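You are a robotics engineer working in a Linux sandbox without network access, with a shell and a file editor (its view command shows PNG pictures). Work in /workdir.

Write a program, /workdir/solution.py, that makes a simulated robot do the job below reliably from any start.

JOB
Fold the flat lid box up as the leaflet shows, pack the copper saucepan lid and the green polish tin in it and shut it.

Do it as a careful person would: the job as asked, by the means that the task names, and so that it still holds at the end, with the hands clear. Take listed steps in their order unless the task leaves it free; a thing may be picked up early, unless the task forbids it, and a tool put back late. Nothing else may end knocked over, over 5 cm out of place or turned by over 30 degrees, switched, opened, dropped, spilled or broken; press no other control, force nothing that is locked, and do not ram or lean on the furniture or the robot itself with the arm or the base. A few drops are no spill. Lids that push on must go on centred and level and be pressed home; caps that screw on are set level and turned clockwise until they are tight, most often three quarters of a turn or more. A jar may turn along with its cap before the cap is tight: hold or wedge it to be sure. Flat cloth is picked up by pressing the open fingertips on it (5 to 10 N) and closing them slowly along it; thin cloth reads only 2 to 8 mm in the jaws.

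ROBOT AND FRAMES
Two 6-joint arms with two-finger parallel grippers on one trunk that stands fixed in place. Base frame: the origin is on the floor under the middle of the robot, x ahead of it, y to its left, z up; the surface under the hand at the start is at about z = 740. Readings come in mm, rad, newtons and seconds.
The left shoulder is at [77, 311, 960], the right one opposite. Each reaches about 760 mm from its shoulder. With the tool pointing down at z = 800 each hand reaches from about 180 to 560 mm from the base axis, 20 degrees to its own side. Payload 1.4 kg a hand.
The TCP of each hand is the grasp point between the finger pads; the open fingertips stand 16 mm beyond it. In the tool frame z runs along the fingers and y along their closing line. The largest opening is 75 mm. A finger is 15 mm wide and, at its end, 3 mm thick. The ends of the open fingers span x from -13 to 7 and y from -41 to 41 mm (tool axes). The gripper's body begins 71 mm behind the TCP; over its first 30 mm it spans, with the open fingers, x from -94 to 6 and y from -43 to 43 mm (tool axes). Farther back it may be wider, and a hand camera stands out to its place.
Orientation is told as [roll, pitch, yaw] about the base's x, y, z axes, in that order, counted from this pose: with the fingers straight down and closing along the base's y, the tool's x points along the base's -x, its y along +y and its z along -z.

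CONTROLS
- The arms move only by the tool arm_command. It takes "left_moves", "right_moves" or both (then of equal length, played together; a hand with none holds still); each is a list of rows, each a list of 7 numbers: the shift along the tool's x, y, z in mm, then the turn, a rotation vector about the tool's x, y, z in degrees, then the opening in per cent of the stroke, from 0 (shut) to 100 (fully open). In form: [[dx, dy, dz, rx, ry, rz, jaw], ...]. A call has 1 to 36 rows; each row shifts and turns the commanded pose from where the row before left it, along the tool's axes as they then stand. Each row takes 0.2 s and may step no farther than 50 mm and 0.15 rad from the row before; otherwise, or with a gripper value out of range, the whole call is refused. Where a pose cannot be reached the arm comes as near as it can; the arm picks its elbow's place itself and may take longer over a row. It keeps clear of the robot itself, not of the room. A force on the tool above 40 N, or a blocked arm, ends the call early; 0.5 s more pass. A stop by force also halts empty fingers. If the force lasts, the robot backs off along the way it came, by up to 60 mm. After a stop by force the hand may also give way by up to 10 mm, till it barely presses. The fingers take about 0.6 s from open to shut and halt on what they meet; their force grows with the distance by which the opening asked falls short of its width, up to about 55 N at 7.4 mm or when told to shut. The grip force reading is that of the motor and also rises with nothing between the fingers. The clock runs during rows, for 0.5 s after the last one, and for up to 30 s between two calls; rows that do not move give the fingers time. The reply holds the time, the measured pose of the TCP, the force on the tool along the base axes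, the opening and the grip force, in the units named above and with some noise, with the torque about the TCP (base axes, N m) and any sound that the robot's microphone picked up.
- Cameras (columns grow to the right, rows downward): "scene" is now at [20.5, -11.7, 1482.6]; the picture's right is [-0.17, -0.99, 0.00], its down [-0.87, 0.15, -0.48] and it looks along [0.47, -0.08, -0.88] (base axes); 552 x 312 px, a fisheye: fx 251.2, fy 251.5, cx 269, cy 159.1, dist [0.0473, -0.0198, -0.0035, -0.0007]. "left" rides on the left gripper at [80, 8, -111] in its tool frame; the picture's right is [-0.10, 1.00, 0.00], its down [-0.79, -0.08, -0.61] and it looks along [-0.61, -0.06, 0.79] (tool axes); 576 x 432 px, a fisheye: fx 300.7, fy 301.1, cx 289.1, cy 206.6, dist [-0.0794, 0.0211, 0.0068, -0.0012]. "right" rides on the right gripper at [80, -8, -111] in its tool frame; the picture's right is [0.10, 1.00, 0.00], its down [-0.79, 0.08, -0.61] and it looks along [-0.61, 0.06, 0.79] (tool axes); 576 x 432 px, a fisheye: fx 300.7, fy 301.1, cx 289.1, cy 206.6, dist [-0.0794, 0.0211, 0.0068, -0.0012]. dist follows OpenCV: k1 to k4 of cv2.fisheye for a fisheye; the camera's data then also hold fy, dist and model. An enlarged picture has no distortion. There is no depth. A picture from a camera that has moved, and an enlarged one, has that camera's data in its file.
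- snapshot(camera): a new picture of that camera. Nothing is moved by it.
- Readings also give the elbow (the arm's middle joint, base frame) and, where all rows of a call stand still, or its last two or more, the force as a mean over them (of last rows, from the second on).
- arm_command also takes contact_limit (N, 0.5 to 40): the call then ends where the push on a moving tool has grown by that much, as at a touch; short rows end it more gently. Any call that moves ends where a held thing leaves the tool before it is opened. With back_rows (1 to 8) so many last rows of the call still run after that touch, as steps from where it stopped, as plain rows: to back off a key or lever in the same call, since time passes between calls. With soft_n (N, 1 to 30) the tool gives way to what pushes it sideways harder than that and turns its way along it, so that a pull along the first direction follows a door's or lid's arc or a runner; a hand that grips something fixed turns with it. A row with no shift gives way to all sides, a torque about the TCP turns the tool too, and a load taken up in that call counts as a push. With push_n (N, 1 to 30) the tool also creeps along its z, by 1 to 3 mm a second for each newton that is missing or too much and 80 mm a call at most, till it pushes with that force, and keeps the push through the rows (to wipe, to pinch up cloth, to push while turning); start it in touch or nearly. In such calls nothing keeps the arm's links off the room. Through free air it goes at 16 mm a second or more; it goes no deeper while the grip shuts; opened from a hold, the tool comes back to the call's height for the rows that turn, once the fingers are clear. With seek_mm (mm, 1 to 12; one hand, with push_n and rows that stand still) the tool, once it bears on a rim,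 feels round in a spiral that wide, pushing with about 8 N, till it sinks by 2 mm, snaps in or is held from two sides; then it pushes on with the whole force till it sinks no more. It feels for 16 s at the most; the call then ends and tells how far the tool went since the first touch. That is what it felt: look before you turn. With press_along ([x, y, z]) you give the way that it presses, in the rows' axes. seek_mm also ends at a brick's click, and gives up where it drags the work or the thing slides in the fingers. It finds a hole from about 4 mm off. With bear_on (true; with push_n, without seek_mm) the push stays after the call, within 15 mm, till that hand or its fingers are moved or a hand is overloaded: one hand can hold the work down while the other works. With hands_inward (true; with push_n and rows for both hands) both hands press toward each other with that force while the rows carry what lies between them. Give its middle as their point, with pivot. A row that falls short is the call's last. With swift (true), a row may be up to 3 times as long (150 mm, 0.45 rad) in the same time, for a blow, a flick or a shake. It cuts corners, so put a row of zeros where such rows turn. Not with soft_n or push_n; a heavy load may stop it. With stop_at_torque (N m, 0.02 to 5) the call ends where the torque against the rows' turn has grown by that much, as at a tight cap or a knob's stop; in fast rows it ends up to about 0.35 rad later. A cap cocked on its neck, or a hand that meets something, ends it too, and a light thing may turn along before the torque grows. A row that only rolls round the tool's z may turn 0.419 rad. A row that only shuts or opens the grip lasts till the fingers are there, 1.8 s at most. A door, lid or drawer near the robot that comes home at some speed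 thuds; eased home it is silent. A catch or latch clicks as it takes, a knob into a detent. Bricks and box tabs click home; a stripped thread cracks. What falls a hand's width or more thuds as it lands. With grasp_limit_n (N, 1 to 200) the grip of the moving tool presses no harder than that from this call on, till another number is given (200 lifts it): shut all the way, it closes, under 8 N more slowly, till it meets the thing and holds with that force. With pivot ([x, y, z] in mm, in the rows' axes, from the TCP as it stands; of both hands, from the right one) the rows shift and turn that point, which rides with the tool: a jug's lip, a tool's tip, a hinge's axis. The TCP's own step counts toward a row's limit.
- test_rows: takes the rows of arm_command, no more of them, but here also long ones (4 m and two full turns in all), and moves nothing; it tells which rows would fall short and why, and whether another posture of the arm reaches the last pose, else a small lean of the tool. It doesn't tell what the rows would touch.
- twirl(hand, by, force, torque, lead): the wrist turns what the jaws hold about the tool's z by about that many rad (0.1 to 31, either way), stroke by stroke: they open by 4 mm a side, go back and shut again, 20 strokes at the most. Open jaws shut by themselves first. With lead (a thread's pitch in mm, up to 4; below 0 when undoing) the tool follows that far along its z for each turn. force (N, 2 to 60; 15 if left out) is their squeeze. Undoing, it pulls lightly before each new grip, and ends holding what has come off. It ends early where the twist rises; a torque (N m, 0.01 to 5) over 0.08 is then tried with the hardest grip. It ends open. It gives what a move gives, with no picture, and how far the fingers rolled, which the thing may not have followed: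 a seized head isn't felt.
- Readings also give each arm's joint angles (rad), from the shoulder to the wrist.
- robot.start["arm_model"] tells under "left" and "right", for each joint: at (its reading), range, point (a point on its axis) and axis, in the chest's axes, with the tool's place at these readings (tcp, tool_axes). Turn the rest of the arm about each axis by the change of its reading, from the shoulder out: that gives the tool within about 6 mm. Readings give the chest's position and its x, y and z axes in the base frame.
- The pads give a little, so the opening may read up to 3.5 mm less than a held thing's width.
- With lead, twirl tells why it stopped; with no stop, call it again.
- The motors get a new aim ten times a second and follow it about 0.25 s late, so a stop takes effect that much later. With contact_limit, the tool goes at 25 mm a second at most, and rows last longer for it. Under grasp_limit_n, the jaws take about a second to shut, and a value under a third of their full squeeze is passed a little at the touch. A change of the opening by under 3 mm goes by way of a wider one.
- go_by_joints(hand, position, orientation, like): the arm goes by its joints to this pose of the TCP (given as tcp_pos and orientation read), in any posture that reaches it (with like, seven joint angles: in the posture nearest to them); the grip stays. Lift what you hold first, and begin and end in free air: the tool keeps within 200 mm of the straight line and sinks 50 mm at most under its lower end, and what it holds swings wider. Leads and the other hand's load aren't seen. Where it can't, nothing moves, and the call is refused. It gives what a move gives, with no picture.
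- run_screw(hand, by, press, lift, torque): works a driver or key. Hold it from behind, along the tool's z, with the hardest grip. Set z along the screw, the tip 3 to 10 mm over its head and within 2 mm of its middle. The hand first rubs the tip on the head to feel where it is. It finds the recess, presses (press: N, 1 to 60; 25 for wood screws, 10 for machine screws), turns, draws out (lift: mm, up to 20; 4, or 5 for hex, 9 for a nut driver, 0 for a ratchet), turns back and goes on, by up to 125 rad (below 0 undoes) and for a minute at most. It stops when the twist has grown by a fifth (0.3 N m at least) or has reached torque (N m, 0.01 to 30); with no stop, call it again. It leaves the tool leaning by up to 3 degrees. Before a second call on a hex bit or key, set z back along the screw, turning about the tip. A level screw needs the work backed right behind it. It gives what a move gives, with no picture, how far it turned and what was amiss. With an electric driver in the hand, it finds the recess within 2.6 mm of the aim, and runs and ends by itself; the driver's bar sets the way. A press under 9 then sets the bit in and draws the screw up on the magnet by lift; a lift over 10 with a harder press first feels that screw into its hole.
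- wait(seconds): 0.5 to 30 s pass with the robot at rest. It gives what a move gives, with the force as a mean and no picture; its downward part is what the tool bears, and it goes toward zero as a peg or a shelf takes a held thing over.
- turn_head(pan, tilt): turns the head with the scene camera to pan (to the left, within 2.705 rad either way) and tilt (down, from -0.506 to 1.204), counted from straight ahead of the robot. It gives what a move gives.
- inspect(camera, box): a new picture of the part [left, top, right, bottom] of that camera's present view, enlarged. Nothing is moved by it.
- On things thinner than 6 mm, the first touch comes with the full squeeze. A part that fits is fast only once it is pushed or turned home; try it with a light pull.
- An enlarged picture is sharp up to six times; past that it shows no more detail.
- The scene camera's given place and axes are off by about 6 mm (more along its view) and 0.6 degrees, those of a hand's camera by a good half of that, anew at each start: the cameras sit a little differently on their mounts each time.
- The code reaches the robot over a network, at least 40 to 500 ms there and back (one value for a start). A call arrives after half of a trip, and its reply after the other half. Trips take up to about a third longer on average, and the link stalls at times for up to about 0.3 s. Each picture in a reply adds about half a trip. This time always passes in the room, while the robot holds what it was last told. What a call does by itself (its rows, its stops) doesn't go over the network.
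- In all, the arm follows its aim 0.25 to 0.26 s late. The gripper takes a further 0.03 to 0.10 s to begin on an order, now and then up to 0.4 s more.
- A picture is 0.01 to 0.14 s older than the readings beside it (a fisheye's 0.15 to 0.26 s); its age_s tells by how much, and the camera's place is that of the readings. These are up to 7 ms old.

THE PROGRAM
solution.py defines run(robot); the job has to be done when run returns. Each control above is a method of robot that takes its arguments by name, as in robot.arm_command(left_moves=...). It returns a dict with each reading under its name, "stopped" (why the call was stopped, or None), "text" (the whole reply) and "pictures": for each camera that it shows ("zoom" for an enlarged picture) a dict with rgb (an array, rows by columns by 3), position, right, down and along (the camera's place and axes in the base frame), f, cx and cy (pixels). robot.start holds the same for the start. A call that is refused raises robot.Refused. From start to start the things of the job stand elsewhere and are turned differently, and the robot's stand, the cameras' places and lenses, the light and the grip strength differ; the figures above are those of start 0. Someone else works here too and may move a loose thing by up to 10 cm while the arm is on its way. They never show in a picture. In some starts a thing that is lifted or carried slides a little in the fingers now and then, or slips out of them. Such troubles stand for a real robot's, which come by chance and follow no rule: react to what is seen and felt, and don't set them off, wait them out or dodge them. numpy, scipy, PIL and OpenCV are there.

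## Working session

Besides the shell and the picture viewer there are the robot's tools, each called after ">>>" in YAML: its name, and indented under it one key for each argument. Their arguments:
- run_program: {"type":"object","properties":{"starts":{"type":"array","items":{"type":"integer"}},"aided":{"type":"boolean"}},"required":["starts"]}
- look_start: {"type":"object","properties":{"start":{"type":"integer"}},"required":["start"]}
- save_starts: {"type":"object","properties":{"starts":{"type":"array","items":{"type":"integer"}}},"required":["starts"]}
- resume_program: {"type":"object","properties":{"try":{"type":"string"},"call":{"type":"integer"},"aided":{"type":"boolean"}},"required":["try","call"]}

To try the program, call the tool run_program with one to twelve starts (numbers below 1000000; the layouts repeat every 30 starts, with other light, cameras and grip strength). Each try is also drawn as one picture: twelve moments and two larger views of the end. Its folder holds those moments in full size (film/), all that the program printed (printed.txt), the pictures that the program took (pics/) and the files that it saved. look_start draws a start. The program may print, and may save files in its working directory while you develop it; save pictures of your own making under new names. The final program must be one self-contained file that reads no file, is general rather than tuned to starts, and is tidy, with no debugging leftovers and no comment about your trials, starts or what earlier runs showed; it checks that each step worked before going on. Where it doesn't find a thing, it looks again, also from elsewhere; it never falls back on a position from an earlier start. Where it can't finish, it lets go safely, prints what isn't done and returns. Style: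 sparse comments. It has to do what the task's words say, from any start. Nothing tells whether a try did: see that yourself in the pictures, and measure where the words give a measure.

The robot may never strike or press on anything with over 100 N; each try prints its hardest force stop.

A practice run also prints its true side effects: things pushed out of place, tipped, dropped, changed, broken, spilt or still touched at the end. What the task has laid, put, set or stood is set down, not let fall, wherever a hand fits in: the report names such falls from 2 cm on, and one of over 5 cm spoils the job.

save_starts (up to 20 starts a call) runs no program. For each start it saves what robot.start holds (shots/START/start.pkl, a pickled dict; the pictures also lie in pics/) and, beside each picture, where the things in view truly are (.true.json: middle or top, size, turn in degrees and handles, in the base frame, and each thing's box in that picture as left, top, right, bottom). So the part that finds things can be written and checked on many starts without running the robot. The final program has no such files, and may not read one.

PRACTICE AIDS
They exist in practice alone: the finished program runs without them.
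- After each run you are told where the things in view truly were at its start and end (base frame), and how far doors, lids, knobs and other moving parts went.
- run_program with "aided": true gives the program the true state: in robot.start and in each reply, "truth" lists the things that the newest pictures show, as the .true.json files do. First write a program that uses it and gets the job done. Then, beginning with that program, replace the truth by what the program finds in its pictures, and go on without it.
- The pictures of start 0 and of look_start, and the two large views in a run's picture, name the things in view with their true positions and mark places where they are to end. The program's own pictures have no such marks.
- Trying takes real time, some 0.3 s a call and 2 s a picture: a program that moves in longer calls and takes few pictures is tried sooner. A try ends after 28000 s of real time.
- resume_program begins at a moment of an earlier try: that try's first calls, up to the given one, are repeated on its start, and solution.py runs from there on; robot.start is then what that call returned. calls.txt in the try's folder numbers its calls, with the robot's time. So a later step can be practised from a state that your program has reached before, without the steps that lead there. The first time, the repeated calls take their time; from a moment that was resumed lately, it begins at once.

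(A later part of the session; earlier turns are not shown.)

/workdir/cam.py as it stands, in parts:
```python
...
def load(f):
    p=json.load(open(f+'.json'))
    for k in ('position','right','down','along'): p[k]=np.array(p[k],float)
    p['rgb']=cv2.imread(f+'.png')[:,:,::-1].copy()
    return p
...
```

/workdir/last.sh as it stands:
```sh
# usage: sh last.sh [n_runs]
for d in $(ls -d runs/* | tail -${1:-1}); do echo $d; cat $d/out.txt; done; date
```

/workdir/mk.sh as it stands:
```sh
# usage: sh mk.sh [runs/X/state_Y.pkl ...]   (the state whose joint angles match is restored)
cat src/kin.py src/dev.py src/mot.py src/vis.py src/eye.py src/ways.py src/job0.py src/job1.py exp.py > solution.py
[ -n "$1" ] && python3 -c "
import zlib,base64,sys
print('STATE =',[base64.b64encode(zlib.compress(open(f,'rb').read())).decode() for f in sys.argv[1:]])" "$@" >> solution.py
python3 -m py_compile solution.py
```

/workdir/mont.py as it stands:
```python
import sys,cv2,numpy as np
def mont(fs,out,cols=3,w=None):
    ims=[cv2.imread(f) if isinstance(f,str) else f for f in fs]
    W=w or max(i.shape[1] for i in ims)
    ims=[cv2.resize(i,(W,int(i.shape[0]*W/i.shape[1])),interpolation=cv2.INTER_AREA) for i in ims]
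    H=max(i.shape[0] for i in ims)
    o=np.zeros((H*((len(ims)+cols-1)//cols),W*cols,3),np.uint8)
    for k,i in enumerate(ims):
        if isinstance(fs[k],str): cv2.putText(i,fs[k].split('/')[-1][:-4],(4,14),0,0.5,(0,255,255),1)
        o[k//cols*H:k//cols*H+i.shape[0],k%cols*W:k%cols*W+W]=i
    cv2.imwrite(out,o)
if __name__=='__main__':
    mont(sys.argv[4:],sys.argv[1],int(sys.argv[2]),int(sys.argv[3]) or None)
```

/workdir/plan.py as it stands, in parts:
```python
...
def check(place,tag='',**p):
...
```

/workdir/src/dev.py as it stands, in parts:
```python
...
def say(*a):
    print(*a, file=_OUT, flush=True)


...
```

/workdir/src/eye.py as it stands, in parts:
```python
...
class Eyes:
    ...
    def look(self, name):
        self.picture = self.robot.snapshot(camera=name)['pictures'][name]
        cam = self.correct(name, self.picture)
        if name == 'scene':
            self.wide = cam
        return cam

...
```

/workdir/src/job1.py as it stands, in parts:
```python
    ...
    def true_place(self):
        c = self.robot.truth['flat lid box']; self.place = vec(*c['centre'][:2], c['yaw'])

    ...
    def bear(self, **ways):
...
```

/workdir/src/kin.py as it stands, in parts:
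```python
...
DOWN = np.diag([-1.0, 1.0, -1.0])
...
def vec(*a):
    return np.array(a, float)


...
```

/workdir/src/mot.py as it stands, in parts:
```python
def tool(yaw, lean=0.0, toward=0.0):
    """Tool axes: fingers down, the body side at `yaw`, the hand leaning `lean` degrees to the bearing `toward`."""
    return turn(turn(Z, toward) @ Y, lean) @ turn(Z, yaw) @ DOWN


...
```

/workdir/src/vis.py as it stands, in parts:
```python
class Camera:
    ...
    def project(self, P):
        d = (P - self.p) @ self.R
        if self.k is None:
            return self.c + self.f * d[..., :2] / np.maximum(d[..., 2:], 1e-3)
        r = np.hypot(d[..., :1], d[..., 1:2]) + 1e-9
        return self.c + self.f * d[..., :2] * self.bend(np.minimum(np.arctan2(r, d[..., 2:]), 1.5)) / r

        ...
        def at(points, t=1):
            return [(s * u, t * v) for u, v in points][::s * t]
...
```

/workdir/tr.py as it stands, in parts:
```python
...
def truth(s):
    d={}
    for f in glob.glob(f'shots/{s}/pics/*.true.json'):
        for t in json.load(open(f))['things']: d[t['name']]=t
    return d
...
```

View /workdir/pics/a.png

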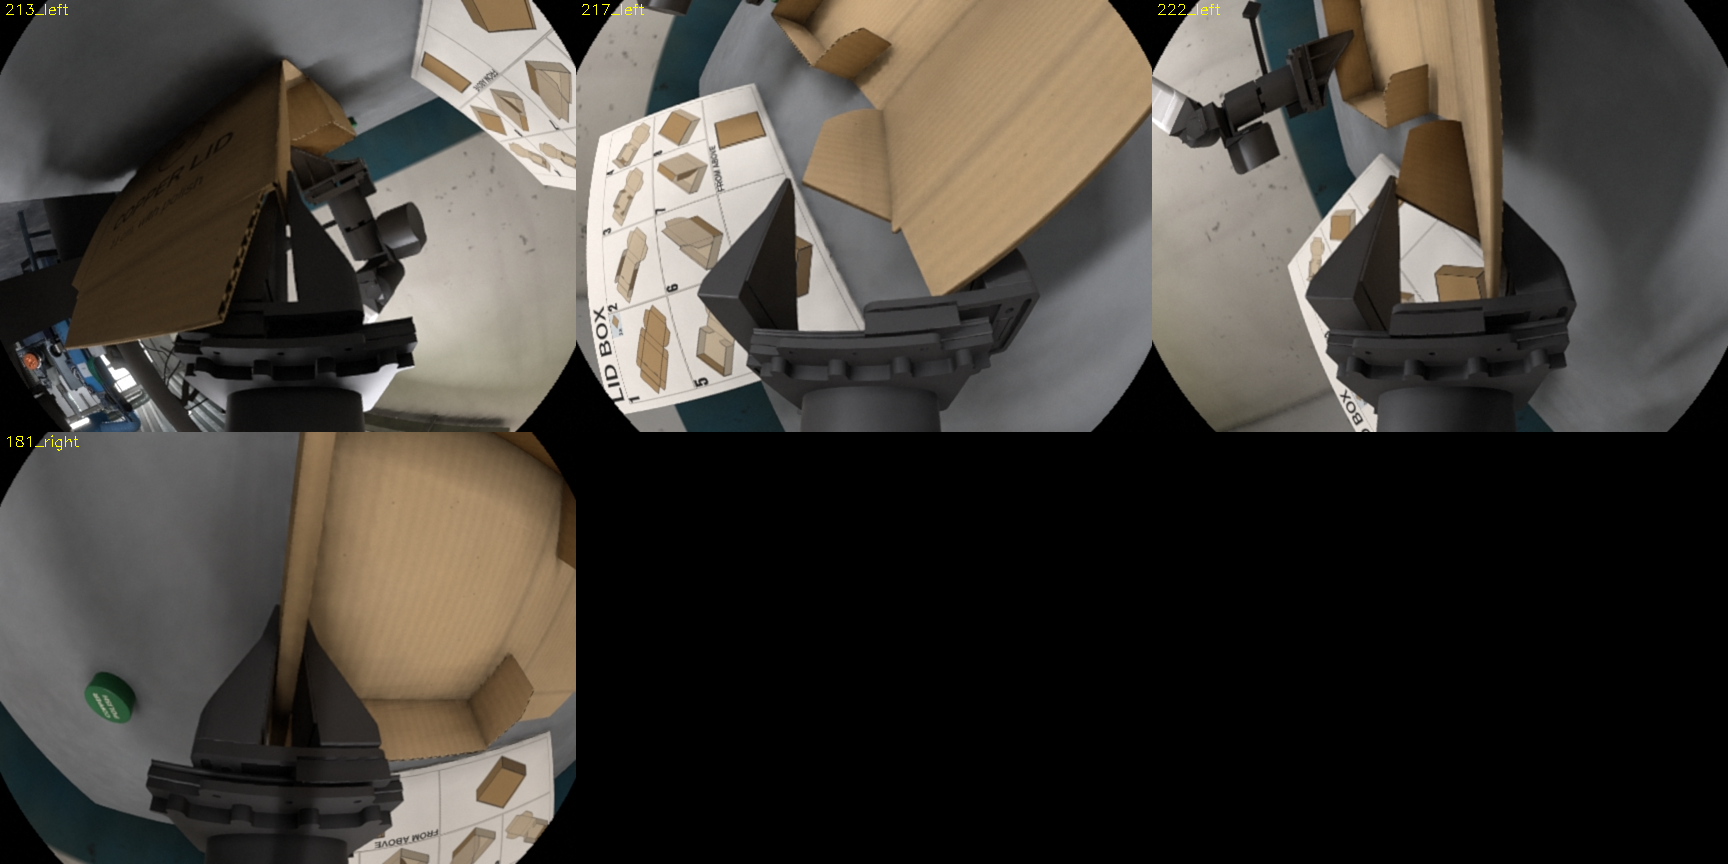

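```bash
cd /workdir && tail -12 runs/036_start21/out.txt | cut -c1-200; head -9 runs/037_start21/out.txt | cut -c1-200; python3 - <<'EOF'
import pickle,glob
for f in ('036','037','038'):
    L=pickle.load(open(f'runs/{f}_start21/log.pkl','rb'))
    for i,(n,kw,r) in enumerate(L[-8:] if f=='036' else L[:9]):
        t={x['name']:x for x in r.get('truth') or []}
        print(f,i,n,[t.get('flat lid box '+k,{}).get('now') for k in ('front wall','wall top','inner wall')], t.get('flat lid box inner wall',{}).get('centre'), r.get('stopped'))
EOF
ls pics | head -80; ls runs/012_start21/pics
```

```text
133  r at [21.4 -83.5 45.5] o75.0 g0 err [1 13 6] F [-1 1 8]  | S-=89 S+=91 FE-=89 FE+=100 FW=87 WT=89 IW=19
134 trim r at [21.2 -83.9 43.4] o75.0 g0 err [3 15 8] F [1 3 12]  | S+=92 FE+=99 WT=87 IW=24
136  l at [-108.6 30.1 94.4] o49.9 g0 err [1 -1 0] F [-0 0 -3]  | S+=91 FE+=98 IW=26
== MARK straddle call 137 time 246.7 | 405,2,0 y-4 t0 S-=89 S+=91 FE-=89 FE+=96 BE-=71 BE+=74 FW=87 WT=88 IW=26
138  r at [20.5 -71.2 37.3] o55.0 g0 err [0 3 7] F [0 -1 8]  | 404,-6,0 FE+=95 IW=33
139  r at [20.5 -72.2 29.4] o35.5 g2 err [0 2 5] F [-4 -3 6]  | S-=90 S+=90 FE-=90 FE+=90 FW=89 WT=97 IW=39
   ! 140 stopped in row 1 (right hand): the held thing left the tool; the commanded pose is now the measured one
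<run_path>.Stopped: stopped in row 1 (right hand): the held thing left the tool; the commanded pose is now the measured one
 [236, 811, 799, 693, 306]
140 crash l at [-162.5 461.5 189.6] o74.9 g0 err [3 -0 -0] F [-0 -0 0] r at [20.9 -77.4 28.5] o23.8 g2 err [0 0 0] F [4 2 2]  | 403,-2,0 BE-=70 WT=95 IW=59
== MARK end call 140 time 250.6 | 403,-2,0 y-4 t0 S-=90 S+=90 FE-=90 FE+=90 BE-=70 BE+=74 FW=89 WT=95 IW=59
real time 44.38425016403198 calls 140
139  r at [19.3 -61.2 34.3] o57.6 g25 err [-0 -6 4] F [3 -2 5]  | 405,-3,0 y-4 t0 S-=89 S+=89 FE-=89 FE+=89 BE-=71 BE+=74 FW=87 WT=87 IW=26
   ! 140 stopped in row 2 (right hand): the held thing left the tool; the commanded pose is now the measured one
140 stop r at [21.4 -73.5 25.6] o35.0 g1 err [0 0 0] F [-4 -3 0]  | 403,4,1 S-=87 S+=87 BE-=70 FW=88 WT=65 IW=80
141  r at [20.9 -82.1 22.1] o18.1 g2 err [-0 2 0] F [5 3 1]  | 404,8,0 S-=88 S+=88 FE-=90 FE+=90 FW=89 WT=74 IW=93
   ! 142 stopped in row 1 (right hand): the held thing left the tool; the commanded pose is now the measured one
142 stop r at [21.1 -82.7 21.5] o15.7 g3 err [0 0 0] F [-0 0 -0]  | 404,7,1 WT=71 IW=99
143  r at [20.8 -85.7 22.4] o8.4 g55 err [-0 1 0] F [7 4 1]  | 404,6,1 FW=90 WT=70 IW=110
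144  r at [21.3 -86 22.2] o8.4 g55 err [-1 1 0] F [5 5 0]  | 403,6,1 WT=71
146  r at [21.8 -86.6 21.8] o49.7 g0 err [-0 -1 -0] F [3 3 -2]  | 403,5,1 WT=70 IW=109
036 0 arm_command [87.3, 89.0, 18.9] [401.0, -54.0, 790.0] None
036 1 arm_command [87.3, 87.2, 23.5] [401.0, -54.0, 789.0] None
036 2 snapshot [87.3, 87.1, 23.7] [401.0, -54.0, 789.0] None
036 3 arm_command [87.3, 86.6, 26.1] [401.0, -55.0, 788.0] None
036 4 arm_command [87.1, 87.9, 26.4] [401.0, -55.0, 787.0] None
036 5 arm_command [87.1, 86.8, 32.7] [400.0, -64.0, 785.0] None
036 6 arm_command [88.9, 96.6, 39.2] [399.0, -68.0, 777.0] None
036 7 arm_command [88.8, 95.3, 59.0] [399.0, -71.0, 772.0] stopped in row 1 (right hand): the held thing left the tool; the commanded pose is now the measured one
037 0 wait [87.1, 88.2, 26.4] [401.0, -56.0, 787.0] None
037 1 arm_command [86.9, 87.4, 26.0] [400.0, -60.0, 788.0] None
037 2 arm_command [88.0, 65.3, 80.1] [399.0, -62.0, 779.0] stopped in row 2 (right hand): the held thing left the tool; the commanded pose is now the measured one
037 3 arm_command [88.9, 73.6, 93.4] [398.0, -67.0, 772.0] None
037 4 arm_command [89.2, 71.1, 99.2] [399.0, -69.0, 772.0] stopped in row 1 (right hand): the held thing left the tool; the commanded pose is now the measured one
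037 5 arm_command [90.0, 70.5, 109.6] [398.0, -74.0, 772.0] None
037 6 arm_command [90.0, 70.6, 109.6] [397.0, -75.0, 772.0] None
037 7 snapshot [90.0, 70.6, 109.6] [397.0, -75.0, 772.0] None
037 8 arm_command [89.8, 69.6, 108.9] [397.0, -74.0, 772.0] None
038 0 wait [89.8, 69.6, 108.9] [397.0, -74.0, 772.0] None
038 1 arm_command [89.8, 69.7, 108.8] [397.0, -74.0, 772.0] None
038 2 arm_command [89.8, 69.9, 108.6] [397.0, -74.0, 772.0] None
038 3 arm_command [89.8, 69.7, 108.7] [397.0, -74.0, 772.0] None
038 4 arm_command [89.8, 69.7, 108.7] [397.0, -74.0, 772.0] None
038 5 arm_command [90.0, 70.0, 110.1] [399.0, -74.0, 773.0] None
038 6 arm_command [90.0, 70.0, 110.1] [399.0, -75.0, 773.0] None
038 7 arm_command [90.0, 69.8, 110.3] [413.0, -93.0, 775.0] None
038 8 snapshot [90.0, 69.8, 110.3] [413.0, -93.0, 775.0] None
a.png
b.png
m0.png
m1.png
000_left.json
000_left.png
000_right.json
000_right.png
000_scene.json
000_scene.png
004_scene.json
004_scene.png
005_zoom.json
005_zoom.png
007_left.json
007_left.png
010_left.json
010_left.png
012_left.json
012_left.png
015_left.json
015_left.png
017_left.json
017_left.png
020_left.json
020_left.png
024_right.json
024_right.png
026_right.json
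026_right.png
028_right.json
028_right.png
031_right.json
031_right.png
033_right.json
033_right.png
036_right.json
036_right.png
038_scene.json
038_scene.png
```

```bash
cd /workdir && python3 mont.py pics/a.png 3 576 runs/012_start21/pics/02[468]_right.png runs/012_start21/pics/03[136]_right.png; ls runs/00[1-9]*/pics/*zoom.png
```

```text
runs/003_start0/pics/004_zoom.png
runs/003_start0/pics/005_zoom.png
runs/003_start0/pics/006_zoom.png
runs/003_start0/pics/007_zoom.png
runs/003_start0/pics/008_zoom.png
runs/003_start0/pics/009_zoom.png
runs/003_start0/pics/010_zoom.png
runs/003_start0/pics/011_zoom.png
runs/004_start0/pics/003_zoom.png
runs/004_start0/pics/004_zoom.png
runs/004_start0/pics/005_zoom.png
runs/004_start0/pics/006_zoom.png
runs/004_start0/pics/007_zoom.png
runs/004_start0/pics/008_zoom.png
runs/004_start0/pics/009_zoom.png
runs/004_start0/pics/010_zoom.png
runs/004_start0/pics/014_zoom.png
runs/004_start0/pics/018_zoom.png
runs/004_start0/pics/022_zoom.png
runs/004_start0/pics/025_zoom.png
runs/004_start0/pics/029_zoom.png
runs/004_start0/pics/032_zoom.png
runs/004_start0/pics/036_zoom.png
```

View /workdir/pics/a.png

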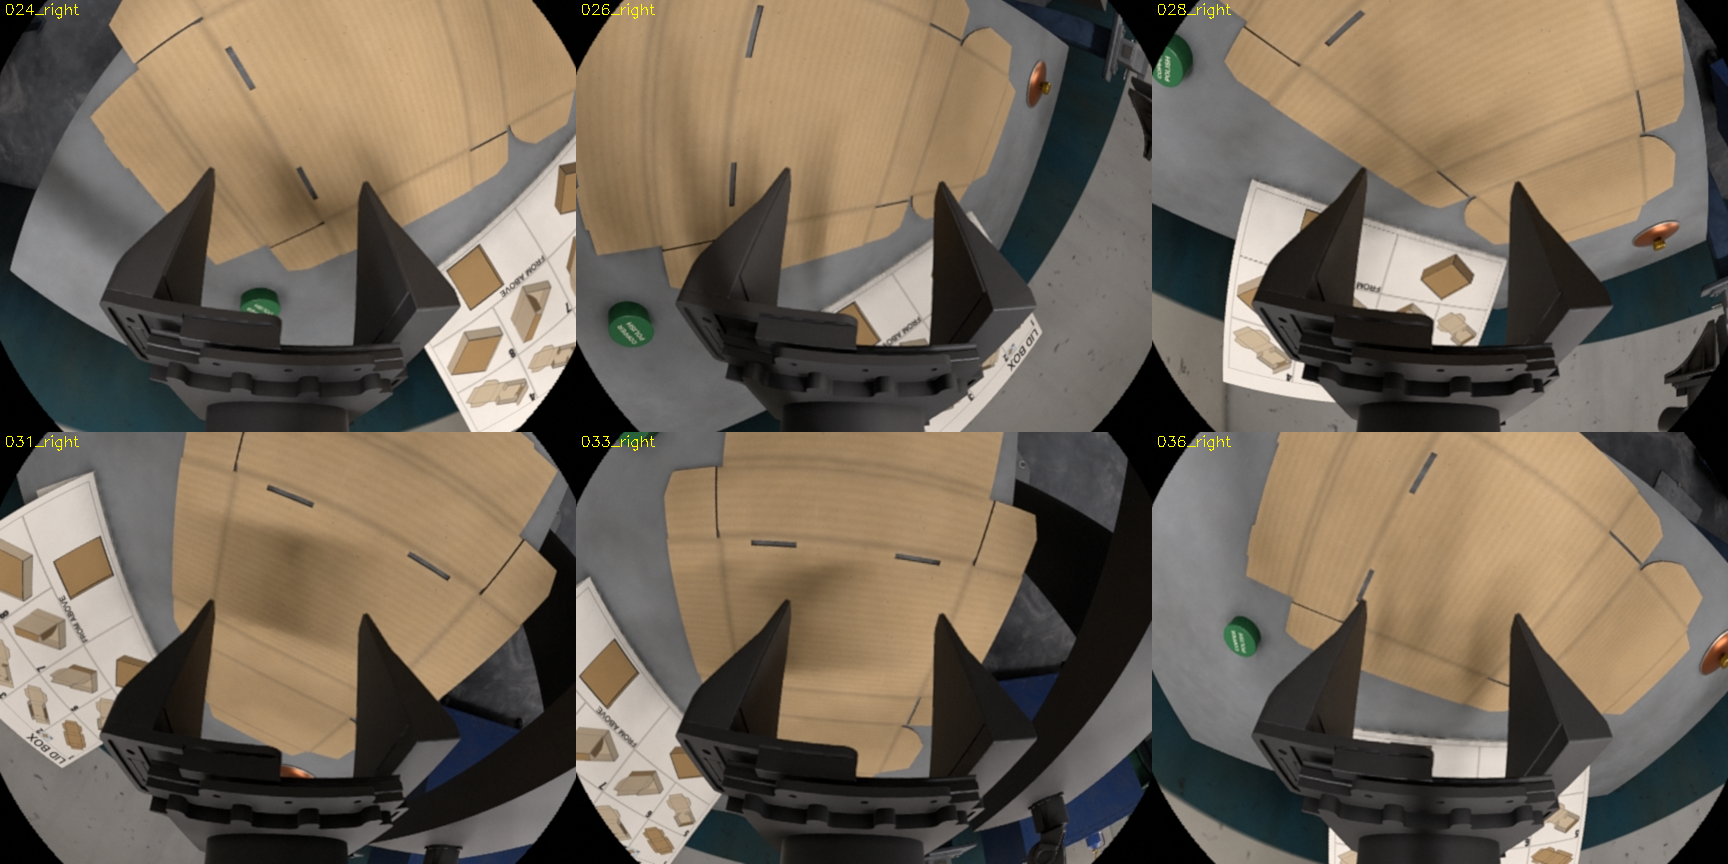

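```bash
cd /workdir && cat > exp.py <<'EOF'


def go(job, a, robot):
    job.true_place()
    def peek():
        cam = job.eyes.look('left')
        px = cam.project(np.array([job.at(u, -80, w, DOWN)[0] for u in (10, 105) for w in (-5, 65)]))
        robot.inspect(camera='left', box=[int(b) for b in np.r_[px.min(0), px.max(0)]])
        say([robot.truth['flat lid box ' + k]['now'] for k in ('front wall', 'wall top', 'inner wall')])
    job.go(left=[(vec(40, 60, 110), tool(-90, 25, 90), 75), (vec(30, 110, 45), tool(-90, 30, 90), 75)])
    peek()
    axes = tool(90, 0, -90)
    job.go(right=[(vec(0, -76, w), axes, 0) for w in (110, 75, 65, 60)] + [(vec(0, -76, 58), axes, 0, -n * Z) for n in (4, 8)])
    for n in (14, 20, 25, 29):
        job.go(speed=30, settle=3, right=[(vec(0, -76, 58), axes, 0, -n * Z)])
    peek()
    job.go(right=[(vec(0, -76, w), axes, 0) for w in (62, 100)])
    peek()
EOF
sh mk.sh runs/037_start21/state_rolled.pkl
```

```text
(no output)
```

>>> resume_program:
  try: "037_start21"
  call: 150
  aided: true

```text
start 21: the program ran to its end; ended at 280 s after 14 calls; force stops 0; side effects: none; picture: runs/039_start21/film.png
truly, at the start (base frame, mm): flat lid box middle [379.0, -1.0, 741.0], turned -12.0 degrees; copper saucepan lid middle [353.0, 476.0, 755.0], turned -112.0 degrees; flat lid box inside top [380.0, 1.0, 743.0], turned -12.0 degrees; green polish tin middle [512.0, -229.0, 749.0], turned -179.0 degrees; flat lid box inner wall middle [344.0, -173.0, 741.0], turned to -0.0 degrees (shut 90.0, open 0.0); flat lid box wall top middle [350.0, -143.0, 741.0], turned to -0.0 degrees (shut 90.0, open 0.0); flat lid box left lid wing middle [309.0, 245.0, 741.0], turned to 0.0 degrees (shut 90.0,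 open 0.0); flat lid box lid flap middle [445.0, 320.0, 741.0], turned to 0.0 degrees (shut 90.0, open 0.0); flat lid box front wall middle [357.0, -113.0, 741.0], turned to -0.0 degrees (shut 90.0, open 0.0); flat lid box left front ear middle [230.0, -85.0, 741.0], turned to -0.0 degrees (shut 90.0, open 0.0); flat lid box right front ear middle [483.0, -137.0, 741.0], turned to -0.0 degrees (shut 90.0, open 0.0); flat lid box lid middle [424.0, 218.0, 741.0], turned to 0.0 degrees (shut 90.0, open 0.0); flat lid box left back ear middle [276.0, 135.0, 741.0], turned to 0.0 degrees (shut 90.0, open 0.0)
truly, at the end (base frame, mm): flat lid box middle [403.0, 5.0, 742.0], turned -4.0 degrees; flat lid box inside top [403.0, 6.0, 743.0], turned -4.0 degrees; green polish tin middle [512.0, -229.0, 749.0], turned -179.0 degrees; flat lid box wall top middle [397.0, -79.0, 798.0], turned to 69.8 degrees (shut 90.0, open 0.0); flat lid box right back ear middle [484.0, 90.0, 770.0], turned to 73.5 degrees (shut 90.0, open 0.0); flat lid box back wall middle [411.0, 119.0, 742.0], turned to -0.1 degrees (shut 90.0, open 0.0); flat lid box inner wall middle [397.0, -75.0, 772.0], turned to 108.3 degrees (shut 90.0, open 0.0); flat lid box front wall middle [397.0, -82.0, 769.0], turned to 89.8 degrees (shut 90.0, open 0.0); flat lid box right front ear middle [470.0, -84.0, 770.0], turned to 89.6 degrees (shut 90.0, open 0.0); flat lid box left back ear middle [335.0, 103.0, 770.0], turned to 70.2 degrees (shut 90.0, open 0.0); flat lid box lid middle [419.0, 227.0, 741.0], turned to 0.1 degrees (shut 90.0, open 0.0); flat lid box right side middle [505.0, -3.0, 769.0], turned to 88.3 degrees (shut 90.0, open 0.0); flat lid box right lid wing middle [538.0, 222.0, 742.0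], turned to 0.2 degrees (shut 90.0, open 0.0); flat lid box left side middle [301.0, 12.0, 769.0], turned to 88.3 degrees (shut 90.0, open 0.0); flat lid box left lid wing middle [301.0, 239.0, 742.0], turned to 0.6 degrees (shut 90.0, open 0.0); flat lid box lid flap middle [427.0, 331.0, 742.0], turned to 0.0 degrees (shut 90.0, open 0.0)
truly, parts that move: flat lid box inner wall turns from 90 (shut) to 0 (open) degrees: -0 at the start, -0 to 108.9 on the way, 108.3 at the end; flat lid box wall top turns from 90 (shut) to 0 (open) degrees: -0 at the start, -0 to 70.1 on the way, 69.8 at the end; flat lid box left lid wing turns from 90 (shut) to 0 (open) degrees: 0 at the start, 0 to 0.6 on the way, 0.6 at the end; flat lid box lid flap turns from 90 (shut) to 0 (open) degrees: 0 at the start, 0 to 0 on the way, 0 at the end; flat lid box front wall turns from 90 (shut) to 0 (open) degrees: -0 at the start, -0 to 89.8 on the way, 89.8 at the end; flat lid box left front ear turns from 90 (shut) to 0 (open) degrees: -0 at the start, -0 to 89.6 on the way, 89.6 at the end; flat lid box right front ear turns from 90 (shut) to 0 (open) degrees: -0 at the start, -0 to 89.6 on the way, 89.6 at the end; flat lid box lid turns from 90 (shut) to 0 (open) degrees: 0 at the start, 0 to 0.1 on the way, 0.1 at the end
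```

```bash
cd /workdir && sh last.sh; d=$(ls -d runs/* | tail -1); python3 mont.py pics/a.png 3 576 $(ls $d/pics/*zoom.png | tail -3)
```

```text
runs/039_start21
152  l at [33.3 109.7 48.7] o74.9 g0 err [3 -0 4] F [0 -1 2]  | 403,5,1 y-4 t0 S-=88 S+=88 FE+=90 BE-=70 BE+=74 FW=90 WT=70 IW=109
[89.8, 69.6, 108.9]
155  r at [-1.2 -75.8 59.3] o0.0 g40 err [2 -2 8] F [3 4 13] gap45 |
156  r at [-1.3 -76 58.2] o0.0 g40 err [4 -4 11] F [2 3 18] gap43 |
157  r at [-1.9 -76.5 57 ] o0.0 g40 err [6 -6 15] F [-1 1 25] gap41 | IW=108
158  r at [-3.4 -78 55.4] o0.0 g40 err [7 -8 17] F [1 4 28] gap39 |
159  r at [-4 -78.3 53.4] o0.0 g40 err [8 -9 18] F [-1 2 29] gap38 |
[89.7, 70.1, 108.1]
162  r at [-0.1 -78.3 96.9] o0.0 g40 err [-0 -2 -3] F [-4 -2 -2] gap56 |
[89.8, 69.8, 108.3]
== MARK end call 164 time 279.6 | 403,5,1 y-4 t0 S-=88 S+=88 FE+=90 BE-=70 BE+=74 FW=90 WT=70 IW=108
real time 22.035188913345337 calls 164
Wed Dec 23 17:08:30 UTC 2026
```

View /workdir/pics/a.png

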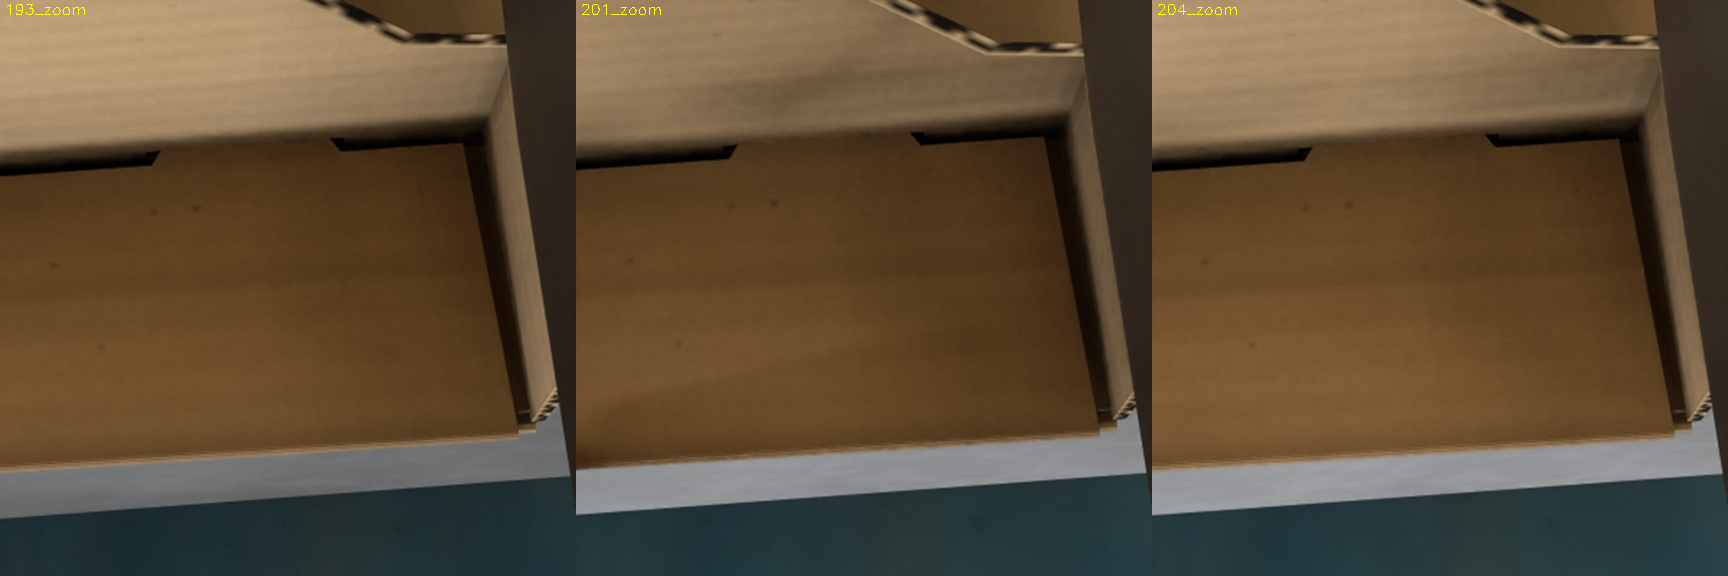

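```bash
cd /workdir && python3 - <<'EOF'
exec(open('plan.py').read())
check((403,5,-4),left=(vec(50,-80,58),tool(-90,35,90),0),right=(vec(-60,-83,12),tool(0,20,180),9))
EOF
cat > exp.py <<'EOF'


def go(job, a, robot):
    job.true_place()
    def peek():
        say([robot.truth['flat lid box ' + k]['now'] for k in ('front wall', 'wall top', 'inner wall')])
    S = tool(0, 20, 180)
    job.go(right=[(vec(-60, -83, 90), S, 50), (vec(-60, -83, 12), S, 50)])
    job.bear(grasp_limit_n=9, settle=8, right=[(vec(-60, -83, 12), S, 0)]); peek()
    axes = tool(-90, 35, 90)
    job.go(left=[(vec(50, -81, w), axes, 0) for w in (110, 75, 65, 60)] + [(vec(50, -81, 58), axes, 0, -n * Z) for n in (4,)]); peek()
    for n in (10, 16, 22):
        job.go(speed=30, settle=3, left=[(vec(50, -81, 58), axes, 0, -n * Z)]); peek()
    job.bear(grasp_limit_n=25, settle=8, right=[(vec(-60, -83, 12), S, 0)]); peek()
    job.bear(grasp_limit_n=200, settle=8, right=[(vec(-60, -83, 12), S, 0)]); peek()
    job.bear(settle=8, right=[(vec(-60, -83, 12), S, 50)]); peek()
    job.go(left=[(vec(50, -81, w), axes, 0) for w in (62, 100)])
    peek()
EOF
sh mk.sh runs/037_start21/state_rolled.pkl
```

```text
 l q[-38  53  68  37 118  50.] lim51 spare56 low100 minx363 r q[ 42  29 120  16 104  44.] lim55 spare207 low87 minx218 gap3 ease-7
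```

>>> resume_program:
  try: "037_start21"
  call: 150
  aided: true

```text
start 21: the program ran to its end; ended at 291 s after 11 calls; force stops 0; side effects: none; picture: runs/040_start21/film.png
truly, at the start (base frame, mm): flat lid box middle [379.0, -1.0, 741.0], turned -12.0 degrees; copper saucepan lid middle [353.0, 476.0, 755.0], turned -112.0 degrees; flat lid box inside top [380.0, 1.0, 743.0], turned -12.0 degrees; green polish tin middle [512.0, -229.0, 749.0], turned -179.0 degrees; flat lid box inner wall middle [344.0, -173.0, 741.0], turned to -0.0 degrees (shut 90.0, open 0.0); flat lid box wall top middle [350.0, -143.0, 741.0], turned to -0.0 degrees (shut 90.0, open 0.0); flat lid box left lid wing middle [309.0, 245.0, 741.0], turned to 0.0 degrees (shut 90.0, open 0.0); flat lid box lid flap middle [445.0, 320.0, 741.0], turned to 0.0 degrees (shut 90.0, open 0.0); flat lid box front wall middle [357.0, -113.0, 741.0], turned to -0.0 degrees (shut 90.0, open 0.0); flat lid box left front ear middle [230.0, -85.0, 741.0], turned to -0.0 degrees (shut 90.0, open 0.0); flat lid box right front ear middle [483.0, -137.0, 741.0], turned to -0.0 degrees (shut 90.0, open 0.0); flat lid box lid middle [424.0, 218.0, 741.0], turned to 0.0 degrees (shut 90.0, open 0.0); flat lid box left back ear middle [276.0, 135.0, 741.0], turned to 0.0 degrees (shut 90.0, open 0.0)
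truly, at the end (base frame, mm): flat lid box middle [404.0, 6.0, 742.0], turned -4.0 degrees; copper saucepan lid middle [353.0, 476.0, 755.0], turned -112.0 degrees; flat lid box inside top [404.0, 8.0, 743.0], turned -4.0 degrees; green polish tin middle [512.0, -229.0, 749.0], turned -179.0 degrees; flat lid box left front ear middle [325.0, -72.0, 769.0], turned to 89.6 degrees (shut 90.0, open 0.0); flat lid box front wall middle [398.0, -81.0, 769.0], turned to 89.5 degrees (shut 90.0, open 0.0); flat lid box inner wall middle [398.0, -74.0, 770.0], turned to 91.8 degrees (shut 90.0, open 0.0); flat lid box wall top middle [398.0, -78.0, 797.0], turned to 87.4 degrees (shut 90.0, open 0.0); flat lid box right front ear middle [470.0, -82.0, 769.0], turned to 89.6 degrees (shut 90.0, open 0.0); flat lid box left side middle [302.0, 13.0, 769.0], turned to 89.0 degrees (shut 90.0, open 0.0); flat lid box right side middle [505.0, -1.0, 769.0], turned to 89.0 degrees (shut 90.0, open 0.0); flat lid box left back ear middle [336.0, 104.0, 770.0], turned to 70.1 degrees (shut 90.0, open 0.0); flat lid box right back ear middle [483.0, 92.0, 770.0], turned to 73.4 degrees (shut 90.0, open 0.0); flat lid box back wall middle [411.0, 120.0, 742.0], turned to -0.2 degrees (shut 90.0, open 0.0); flat lid box lid middle [419.0, 229.0, 741.0], turned to 0.2 degrees (shut 90.0, open 0.0); flat lid box left lid wing middle [301.0, 240.0, 742.0], turned to 0.6 degrees (shut 90.0, open 0.0)
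truly, parts that move: flat lid box inner wall turns from 90 (shut) to 0 (open) degrees: -0 at the start, -0 to 110.2 on the way, 91.8 at the end; flat lid box wall top turns from 90 (shut) to 0 (open) degrees: -0 at the start, -0 to 87.4 on the way, 87.4 at the end; flat lid box left lid wing turns from 90 (shut) to 0 (open) degrees: 0 at the start, 0 to 0.6 on the way, 0.6 at the end; flat lid box lid flap turns from 90 (shut) to 0 (open) degrees: 0 at the start, 0 to 0 on the way, 0 at the end; flat lid box front wall turns from 90 (shut) to 0 (open) degrees: -0 at the start, -0 to 90 on the way, 89.5 at the end; flat lid box left front ear turns from 90 (shut) to 0 (open) degrees: -0 at the start, -0 to 89.6 on the way, 89.6 at the end; flat lid box right front ear turns from 90 (shut) to 0 (open) degrees: -0 at the start, -0 to 89.6 on the way, 89.6 at the end; flat lid box lid turns from 90 (shut) to 0 (open) degrees: 0 at the start, -0.1 to 0.2 on the way, 0.2 at the end
```

```bash
cd /workdir && sh last.sh
```

```text
runs/040_start21
152  r at [-62.1 -82.7 11 ] o49.6 g0 err [-2 0 -1] F [-0 -0 2]  | 403,5,1 y-4 t0 S-=88 S+=88 FE-=90 FE+=90 BE-=70 BE+=74 FW=90 WT=70 IW=109
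153  r at [-62.1 -83.1 10.4] o10.3 g6 err [-2 1 -2] F [-2 -2 2]  | 403,6,0 WT=69
[89.9, 69.4, 109.2]
154  l at [50.7 -81.3 60.5] o0.0 g42 err [4 -4 9] F [-7 5 5] gap6 | 403,7,1 BE+=73 WT=70 IW=110
[90.0, 69.8, 110.2]
155  l at [49.3 -82.4 58.8] o0.0 g42 err [ 7 -13 17] F [-5 3 12] gap3 |
[90.0, 70.3, 109.8]
156  l at [48.4 -82.2 57 ] o0.0 g42 err [11 -22 25] F [-3 2 19] gap-1 | WT=71 IW=109
[89.9, 70.8, 109.3]
157  l at [46 -80.4 53.5] o0.0 g42 err [14 -29 30] F [-4 3 25] gap-3 | t1 WT=73 IW=108
[89.9, 72.6, 107.6]
158  r at [-61.5 -83.4 10 ] o8.8 g24 err [-2 1 -2] F [1 -0 0] gap-3 | 403,6,1 S-=89 S+=89 WT=75 IW=106
[89.9, 74.8, 105.5]
159  r at [-61.5 -83.5 9.9] o8.9 g24 err [-2 0 -2] F [-0 0 0] gap-3 | WT=76 IW=104
[89.8, 76.0, 104.3]
   ! 160 heard: click, click | heard: click, click
160  r at [-62 -83.6 10.5] o49.9 g0 err [-2 0 -2] F [-1 -1 1] gap-3 | WT=87 IW=92
[89.5, 87.2, 92.0]
161  l at [48.9 -83 99.3] o0.0 g42 err [-0 -1 -1] F [-3 3 -2] gap-20 | 404,6,1 t0
[89.5, 87.4, 91.8]
== MARK end call 161 time 290.9 | 404,6,1 y-4 t0 S-=89 S+=89 FE-=90 FE+=90 BE-=70 BE+=73 FW=90 WT=87 IW=92
real time 39.160873889923096 calls 161
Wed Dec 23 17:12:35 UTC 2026
```

```bash
cd /workdir
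cat > exp.py <<'EOF'


def go(job, a, robot):
    job.true_place()
    S = tool(0)
    job.go(right=[(vec(0, -83, 90), S, 50), (vec(0, -83, 18), S, 50)])
    job.bear(grasp_limit_n=15, settle=6, right=[(vec(0, -83, 18), S, 0)])
    for n in (10, 18, 25):
        job.bear(speed=30, settle=3, right=[(vec(0, -83, 17), S, 0, -n * Z)])
        if 'click' in a.now['text']: break
    else:
        for r in (5, 10, 15):
            job.bear(speed=30, settle=3, right=[(vec(0, -83 - r * 0.35, 17 - r / 4), tool(0, r, 90), 0, -20 * Z)])
    job.bear(settle=3, grasp_limit_n=200, right=[(vec(0, -83, 22), S, 0), (vec(0, -83, 22), S, 50), (vec(0, -83, 90), S, 50)])
    say(a.now.keys())
EOF
sh mk.sh runs/037_start21/state_rolled.pkl
```

```text
(no output)
```

>>> resume_program:
  try: "037_start21"
  call: 150
  aided: true

```text
start 21: the program ran to its end; ended at 283 s after 10 calls; force stops 0; side effects: none; picture: runs/041_start21/film.png
truly, at the start (base frame, mm): flat lid box middle [379.0, -1.0, 741.0], turned -12.0 degrees; copper saucepan lid middle [353.0, 476.0, 755.0], turned -112.0 degrees; flat lid box inside top [380.0, 1.0, 743.0], turned -12.0 degrees; green polish tin middle [512.0, -229.0, 749.0], turned -179.0 degrees; flat lid box inner wall middle [344.0, -173.0, 741.0], turned to -0.0 degrees (shut 90.0, open 0.0); flat lid box wall top middle [350.0, -143.0, 741.0], turned to -0.0 degrees (shut 90.0, open 0.0); flat lid box left lid wing middle [309.0, 245.0, 741.0], turned to 0.0 degrees (shut 90.0, open 0.0); flat lid box lid flap middle [445.0, 320.0, 741.0], turned to 0.0 degrees (shut 90.0, open 0.0); flat lid box front wall middle [357.0, -113.0, 741.0], turned to -0.0 degrees (shut 90.0, open 0.0); flat lid box left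 front ear middle [230.0, -85.0, 741.0], turned to -0.0 degrees (shut 90.0, open 0.0); flat lid box right front ear middle [483.0, -137.0, 741.0], turned to -0.0 degrees (shut 90.0, open 0.0); flat lid box lid middle [424.0, 218.0, 741.0], turned to 0.0 degrees (shut 90.0, open 0.0); flat lid box left back ear middle [276.0, 135.0, 741.0], turned to 0.0 degrees (shut 90.0, open 0.0)
truly, at the end (base frame, mm): flat lid box middle [404.0, 13.0, 742.0], turned -4.0 degrees; copper saucepan lid middle [353.0, 476.0, 755.0], turned -112.0 degrees; flat lid box inside top [404.0, 14.0, 743.0], turned -4.0 degrees; green polish tin middle [512.0, -229.0, 749.0], turned -179.0 degrees; flat lid box wall top middle [399.0, -71.0, 797.0], turned to 78.4 degrees (shut 90.0, open 0.0); flat lid box inner wall middle [399.0, -67.0, 771.0], turned to 100.7 degrees (shut 90.0, open 0.0); flat lid box front wall middle [398.0, -74.0, 769.0], turned to 89.6 degrees (shut 90.0, open 0.0); flat lid box left front ear middle [326.0, -66.0, 770.0], turned to 89.6 degrees (shut 90.0, open 0.0); flat lid box right front ear middle [471.0, -75.0, 770.0], turned to 89.6 degrees (shut 90.0, open 0.0); flat lid box left side middle [302.0, 19.0, 769.0], turned to 88.8 degrees (shut 90.0, open 0.0); flat lid box right side middle [506.0, 6.0, 769.0], turned to 88.8 degrees (shut 90.0, open 0.0); flat lid box right back ear middle [483.0, 99.0, 770.0], turned to 73.4 degrees (shut 90.0, open 0.0); flat lid box left back ear middle [335.0, 110.0, 770.0], turned to 70.1 degrees (shut 90.0, open 0.0); flat lid box back wall middle [411.0, 127.0, 742.0], turned to -0.0 degrees (shut 90.0, open 0.0); flat lid box lid flap middle [425.0, 340.0, 742.0], turned to 0.0 degrees (shut 90.0, open 0.0);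 flat lid box left lid wing middle [300.0, 246.0, 742.0], turned to 0.6 degrees (shut 90.0, open 0.0)
truly, parts that move: flat lid box inner wall turns from 90 (shut) to 0 (open) degrees: -0 at the start, -0 to 110 on the way, 100.7 at the end; flat lid box wall top turns from 90 (shut) to 0 (open) degrees: -0 at the start, -0 to 79.4 on the way, 78.4 at the end; flat lid box left lid wing turns from 90 (shut) to 0 (open) degrees: 0 at the start, 0 to 0.6 on the way, 0.6 at the end; flat lid box lid flap turns from 90 (shut) to 0 (open) degrees: 0 at the start, 0 to 0 on the way, 0 at the end; flat lid box front wall turns from 90 (shut) to 0 (open) degrees: -0 at the start, -0 to 90.5 on the way, 89.6 at the end; flat lid box left front ear turns from 90 (shut) to 0 (open) degrees: -0 at the start, -0 to 90 on the way, 89.6 at the end; flat lid box right front ear turns from 90 (shut) to 0 (open) degrees: -0 at the start, -0 to 90 on the way, 89.6 at the end; flat lid box lid turns from 90 (shut) to 0 (open) degrees: 0 at the start, 0 to 0 on the way, -0 at the end
```

```bash
cd /workdir && sh last.sh | cut -c1-200
```

```text
runs/041_start21
152  r at [-2.3 -82.2 17.7] o49.6 g0 err [-2 1 -0] F [0 -0 2]  | 403,5,1 y-4 t0 S-=88 S+=88 FE-=90 FE+=90 BE-=70 BE+=74 FW=90 WT=70 IW=109
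153  r at [-2.6 -84.7 15.9] o8.9 g19 err [-3 0 -2] F [-0 1 -0]  | 403,7,1 BE+=73 IW=110
154  r at [-1.9 -86.1 14.4] o8.9 g19 err [-3 2 5] F [-1 -0 8]  | 403,7,0
155  r at [-2.4 -86.5 13.1] o8.9 g19 err [-5 4 9] F [2 2 16]  | WT=72 IW=108
156  r at [-2.2 -87.2 11.8] o8.9 g19 err [-5 6 13] F [-1 1 21]  | WT=75 IW=105
157  r at [-3.8 -85 11.7] o9.5 g22 err [-7 3 11] F [-2 -4 18]  | S-=89 S+=89 WT=77 IW=103
158  r at [-3.5 -85.2 11.2] o12.6 g18 err [-8 -0 13] F [-0 -3 18]  | WT=78 IW=102
   ! 159 heard: click, click | heard: click, click
159  r at [-4 -86.7 10.5] o16.6 g17 err [-10 -5 15] F [4 1 20]  | WT=79 IW=101
160  r at [-1.9 -92.1 86.4] o50.0 g0 err [-2 -1 -4] F [0 -0 -3]  | 404,13,1 WT=78
dict_keys(['stopped', 'text', 'time', 'left_tcp_pos', 'left_orientation', 'left_ft_force', 'left_mean force', 'left_moment', 'left_opening', 'left_gripper_force', 'left_joint angles', 'left_elbow', 'r
== MARK end call 160 time 283.1 | 404,13,1 y-4 t0 S-=89 S+=89 FE-=90 FE+=90 BE-=70 BE+=73 FW=90 WT=78 IW=101
real time 23.991657972335815 calls 160
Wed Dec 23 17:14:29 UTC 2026
```

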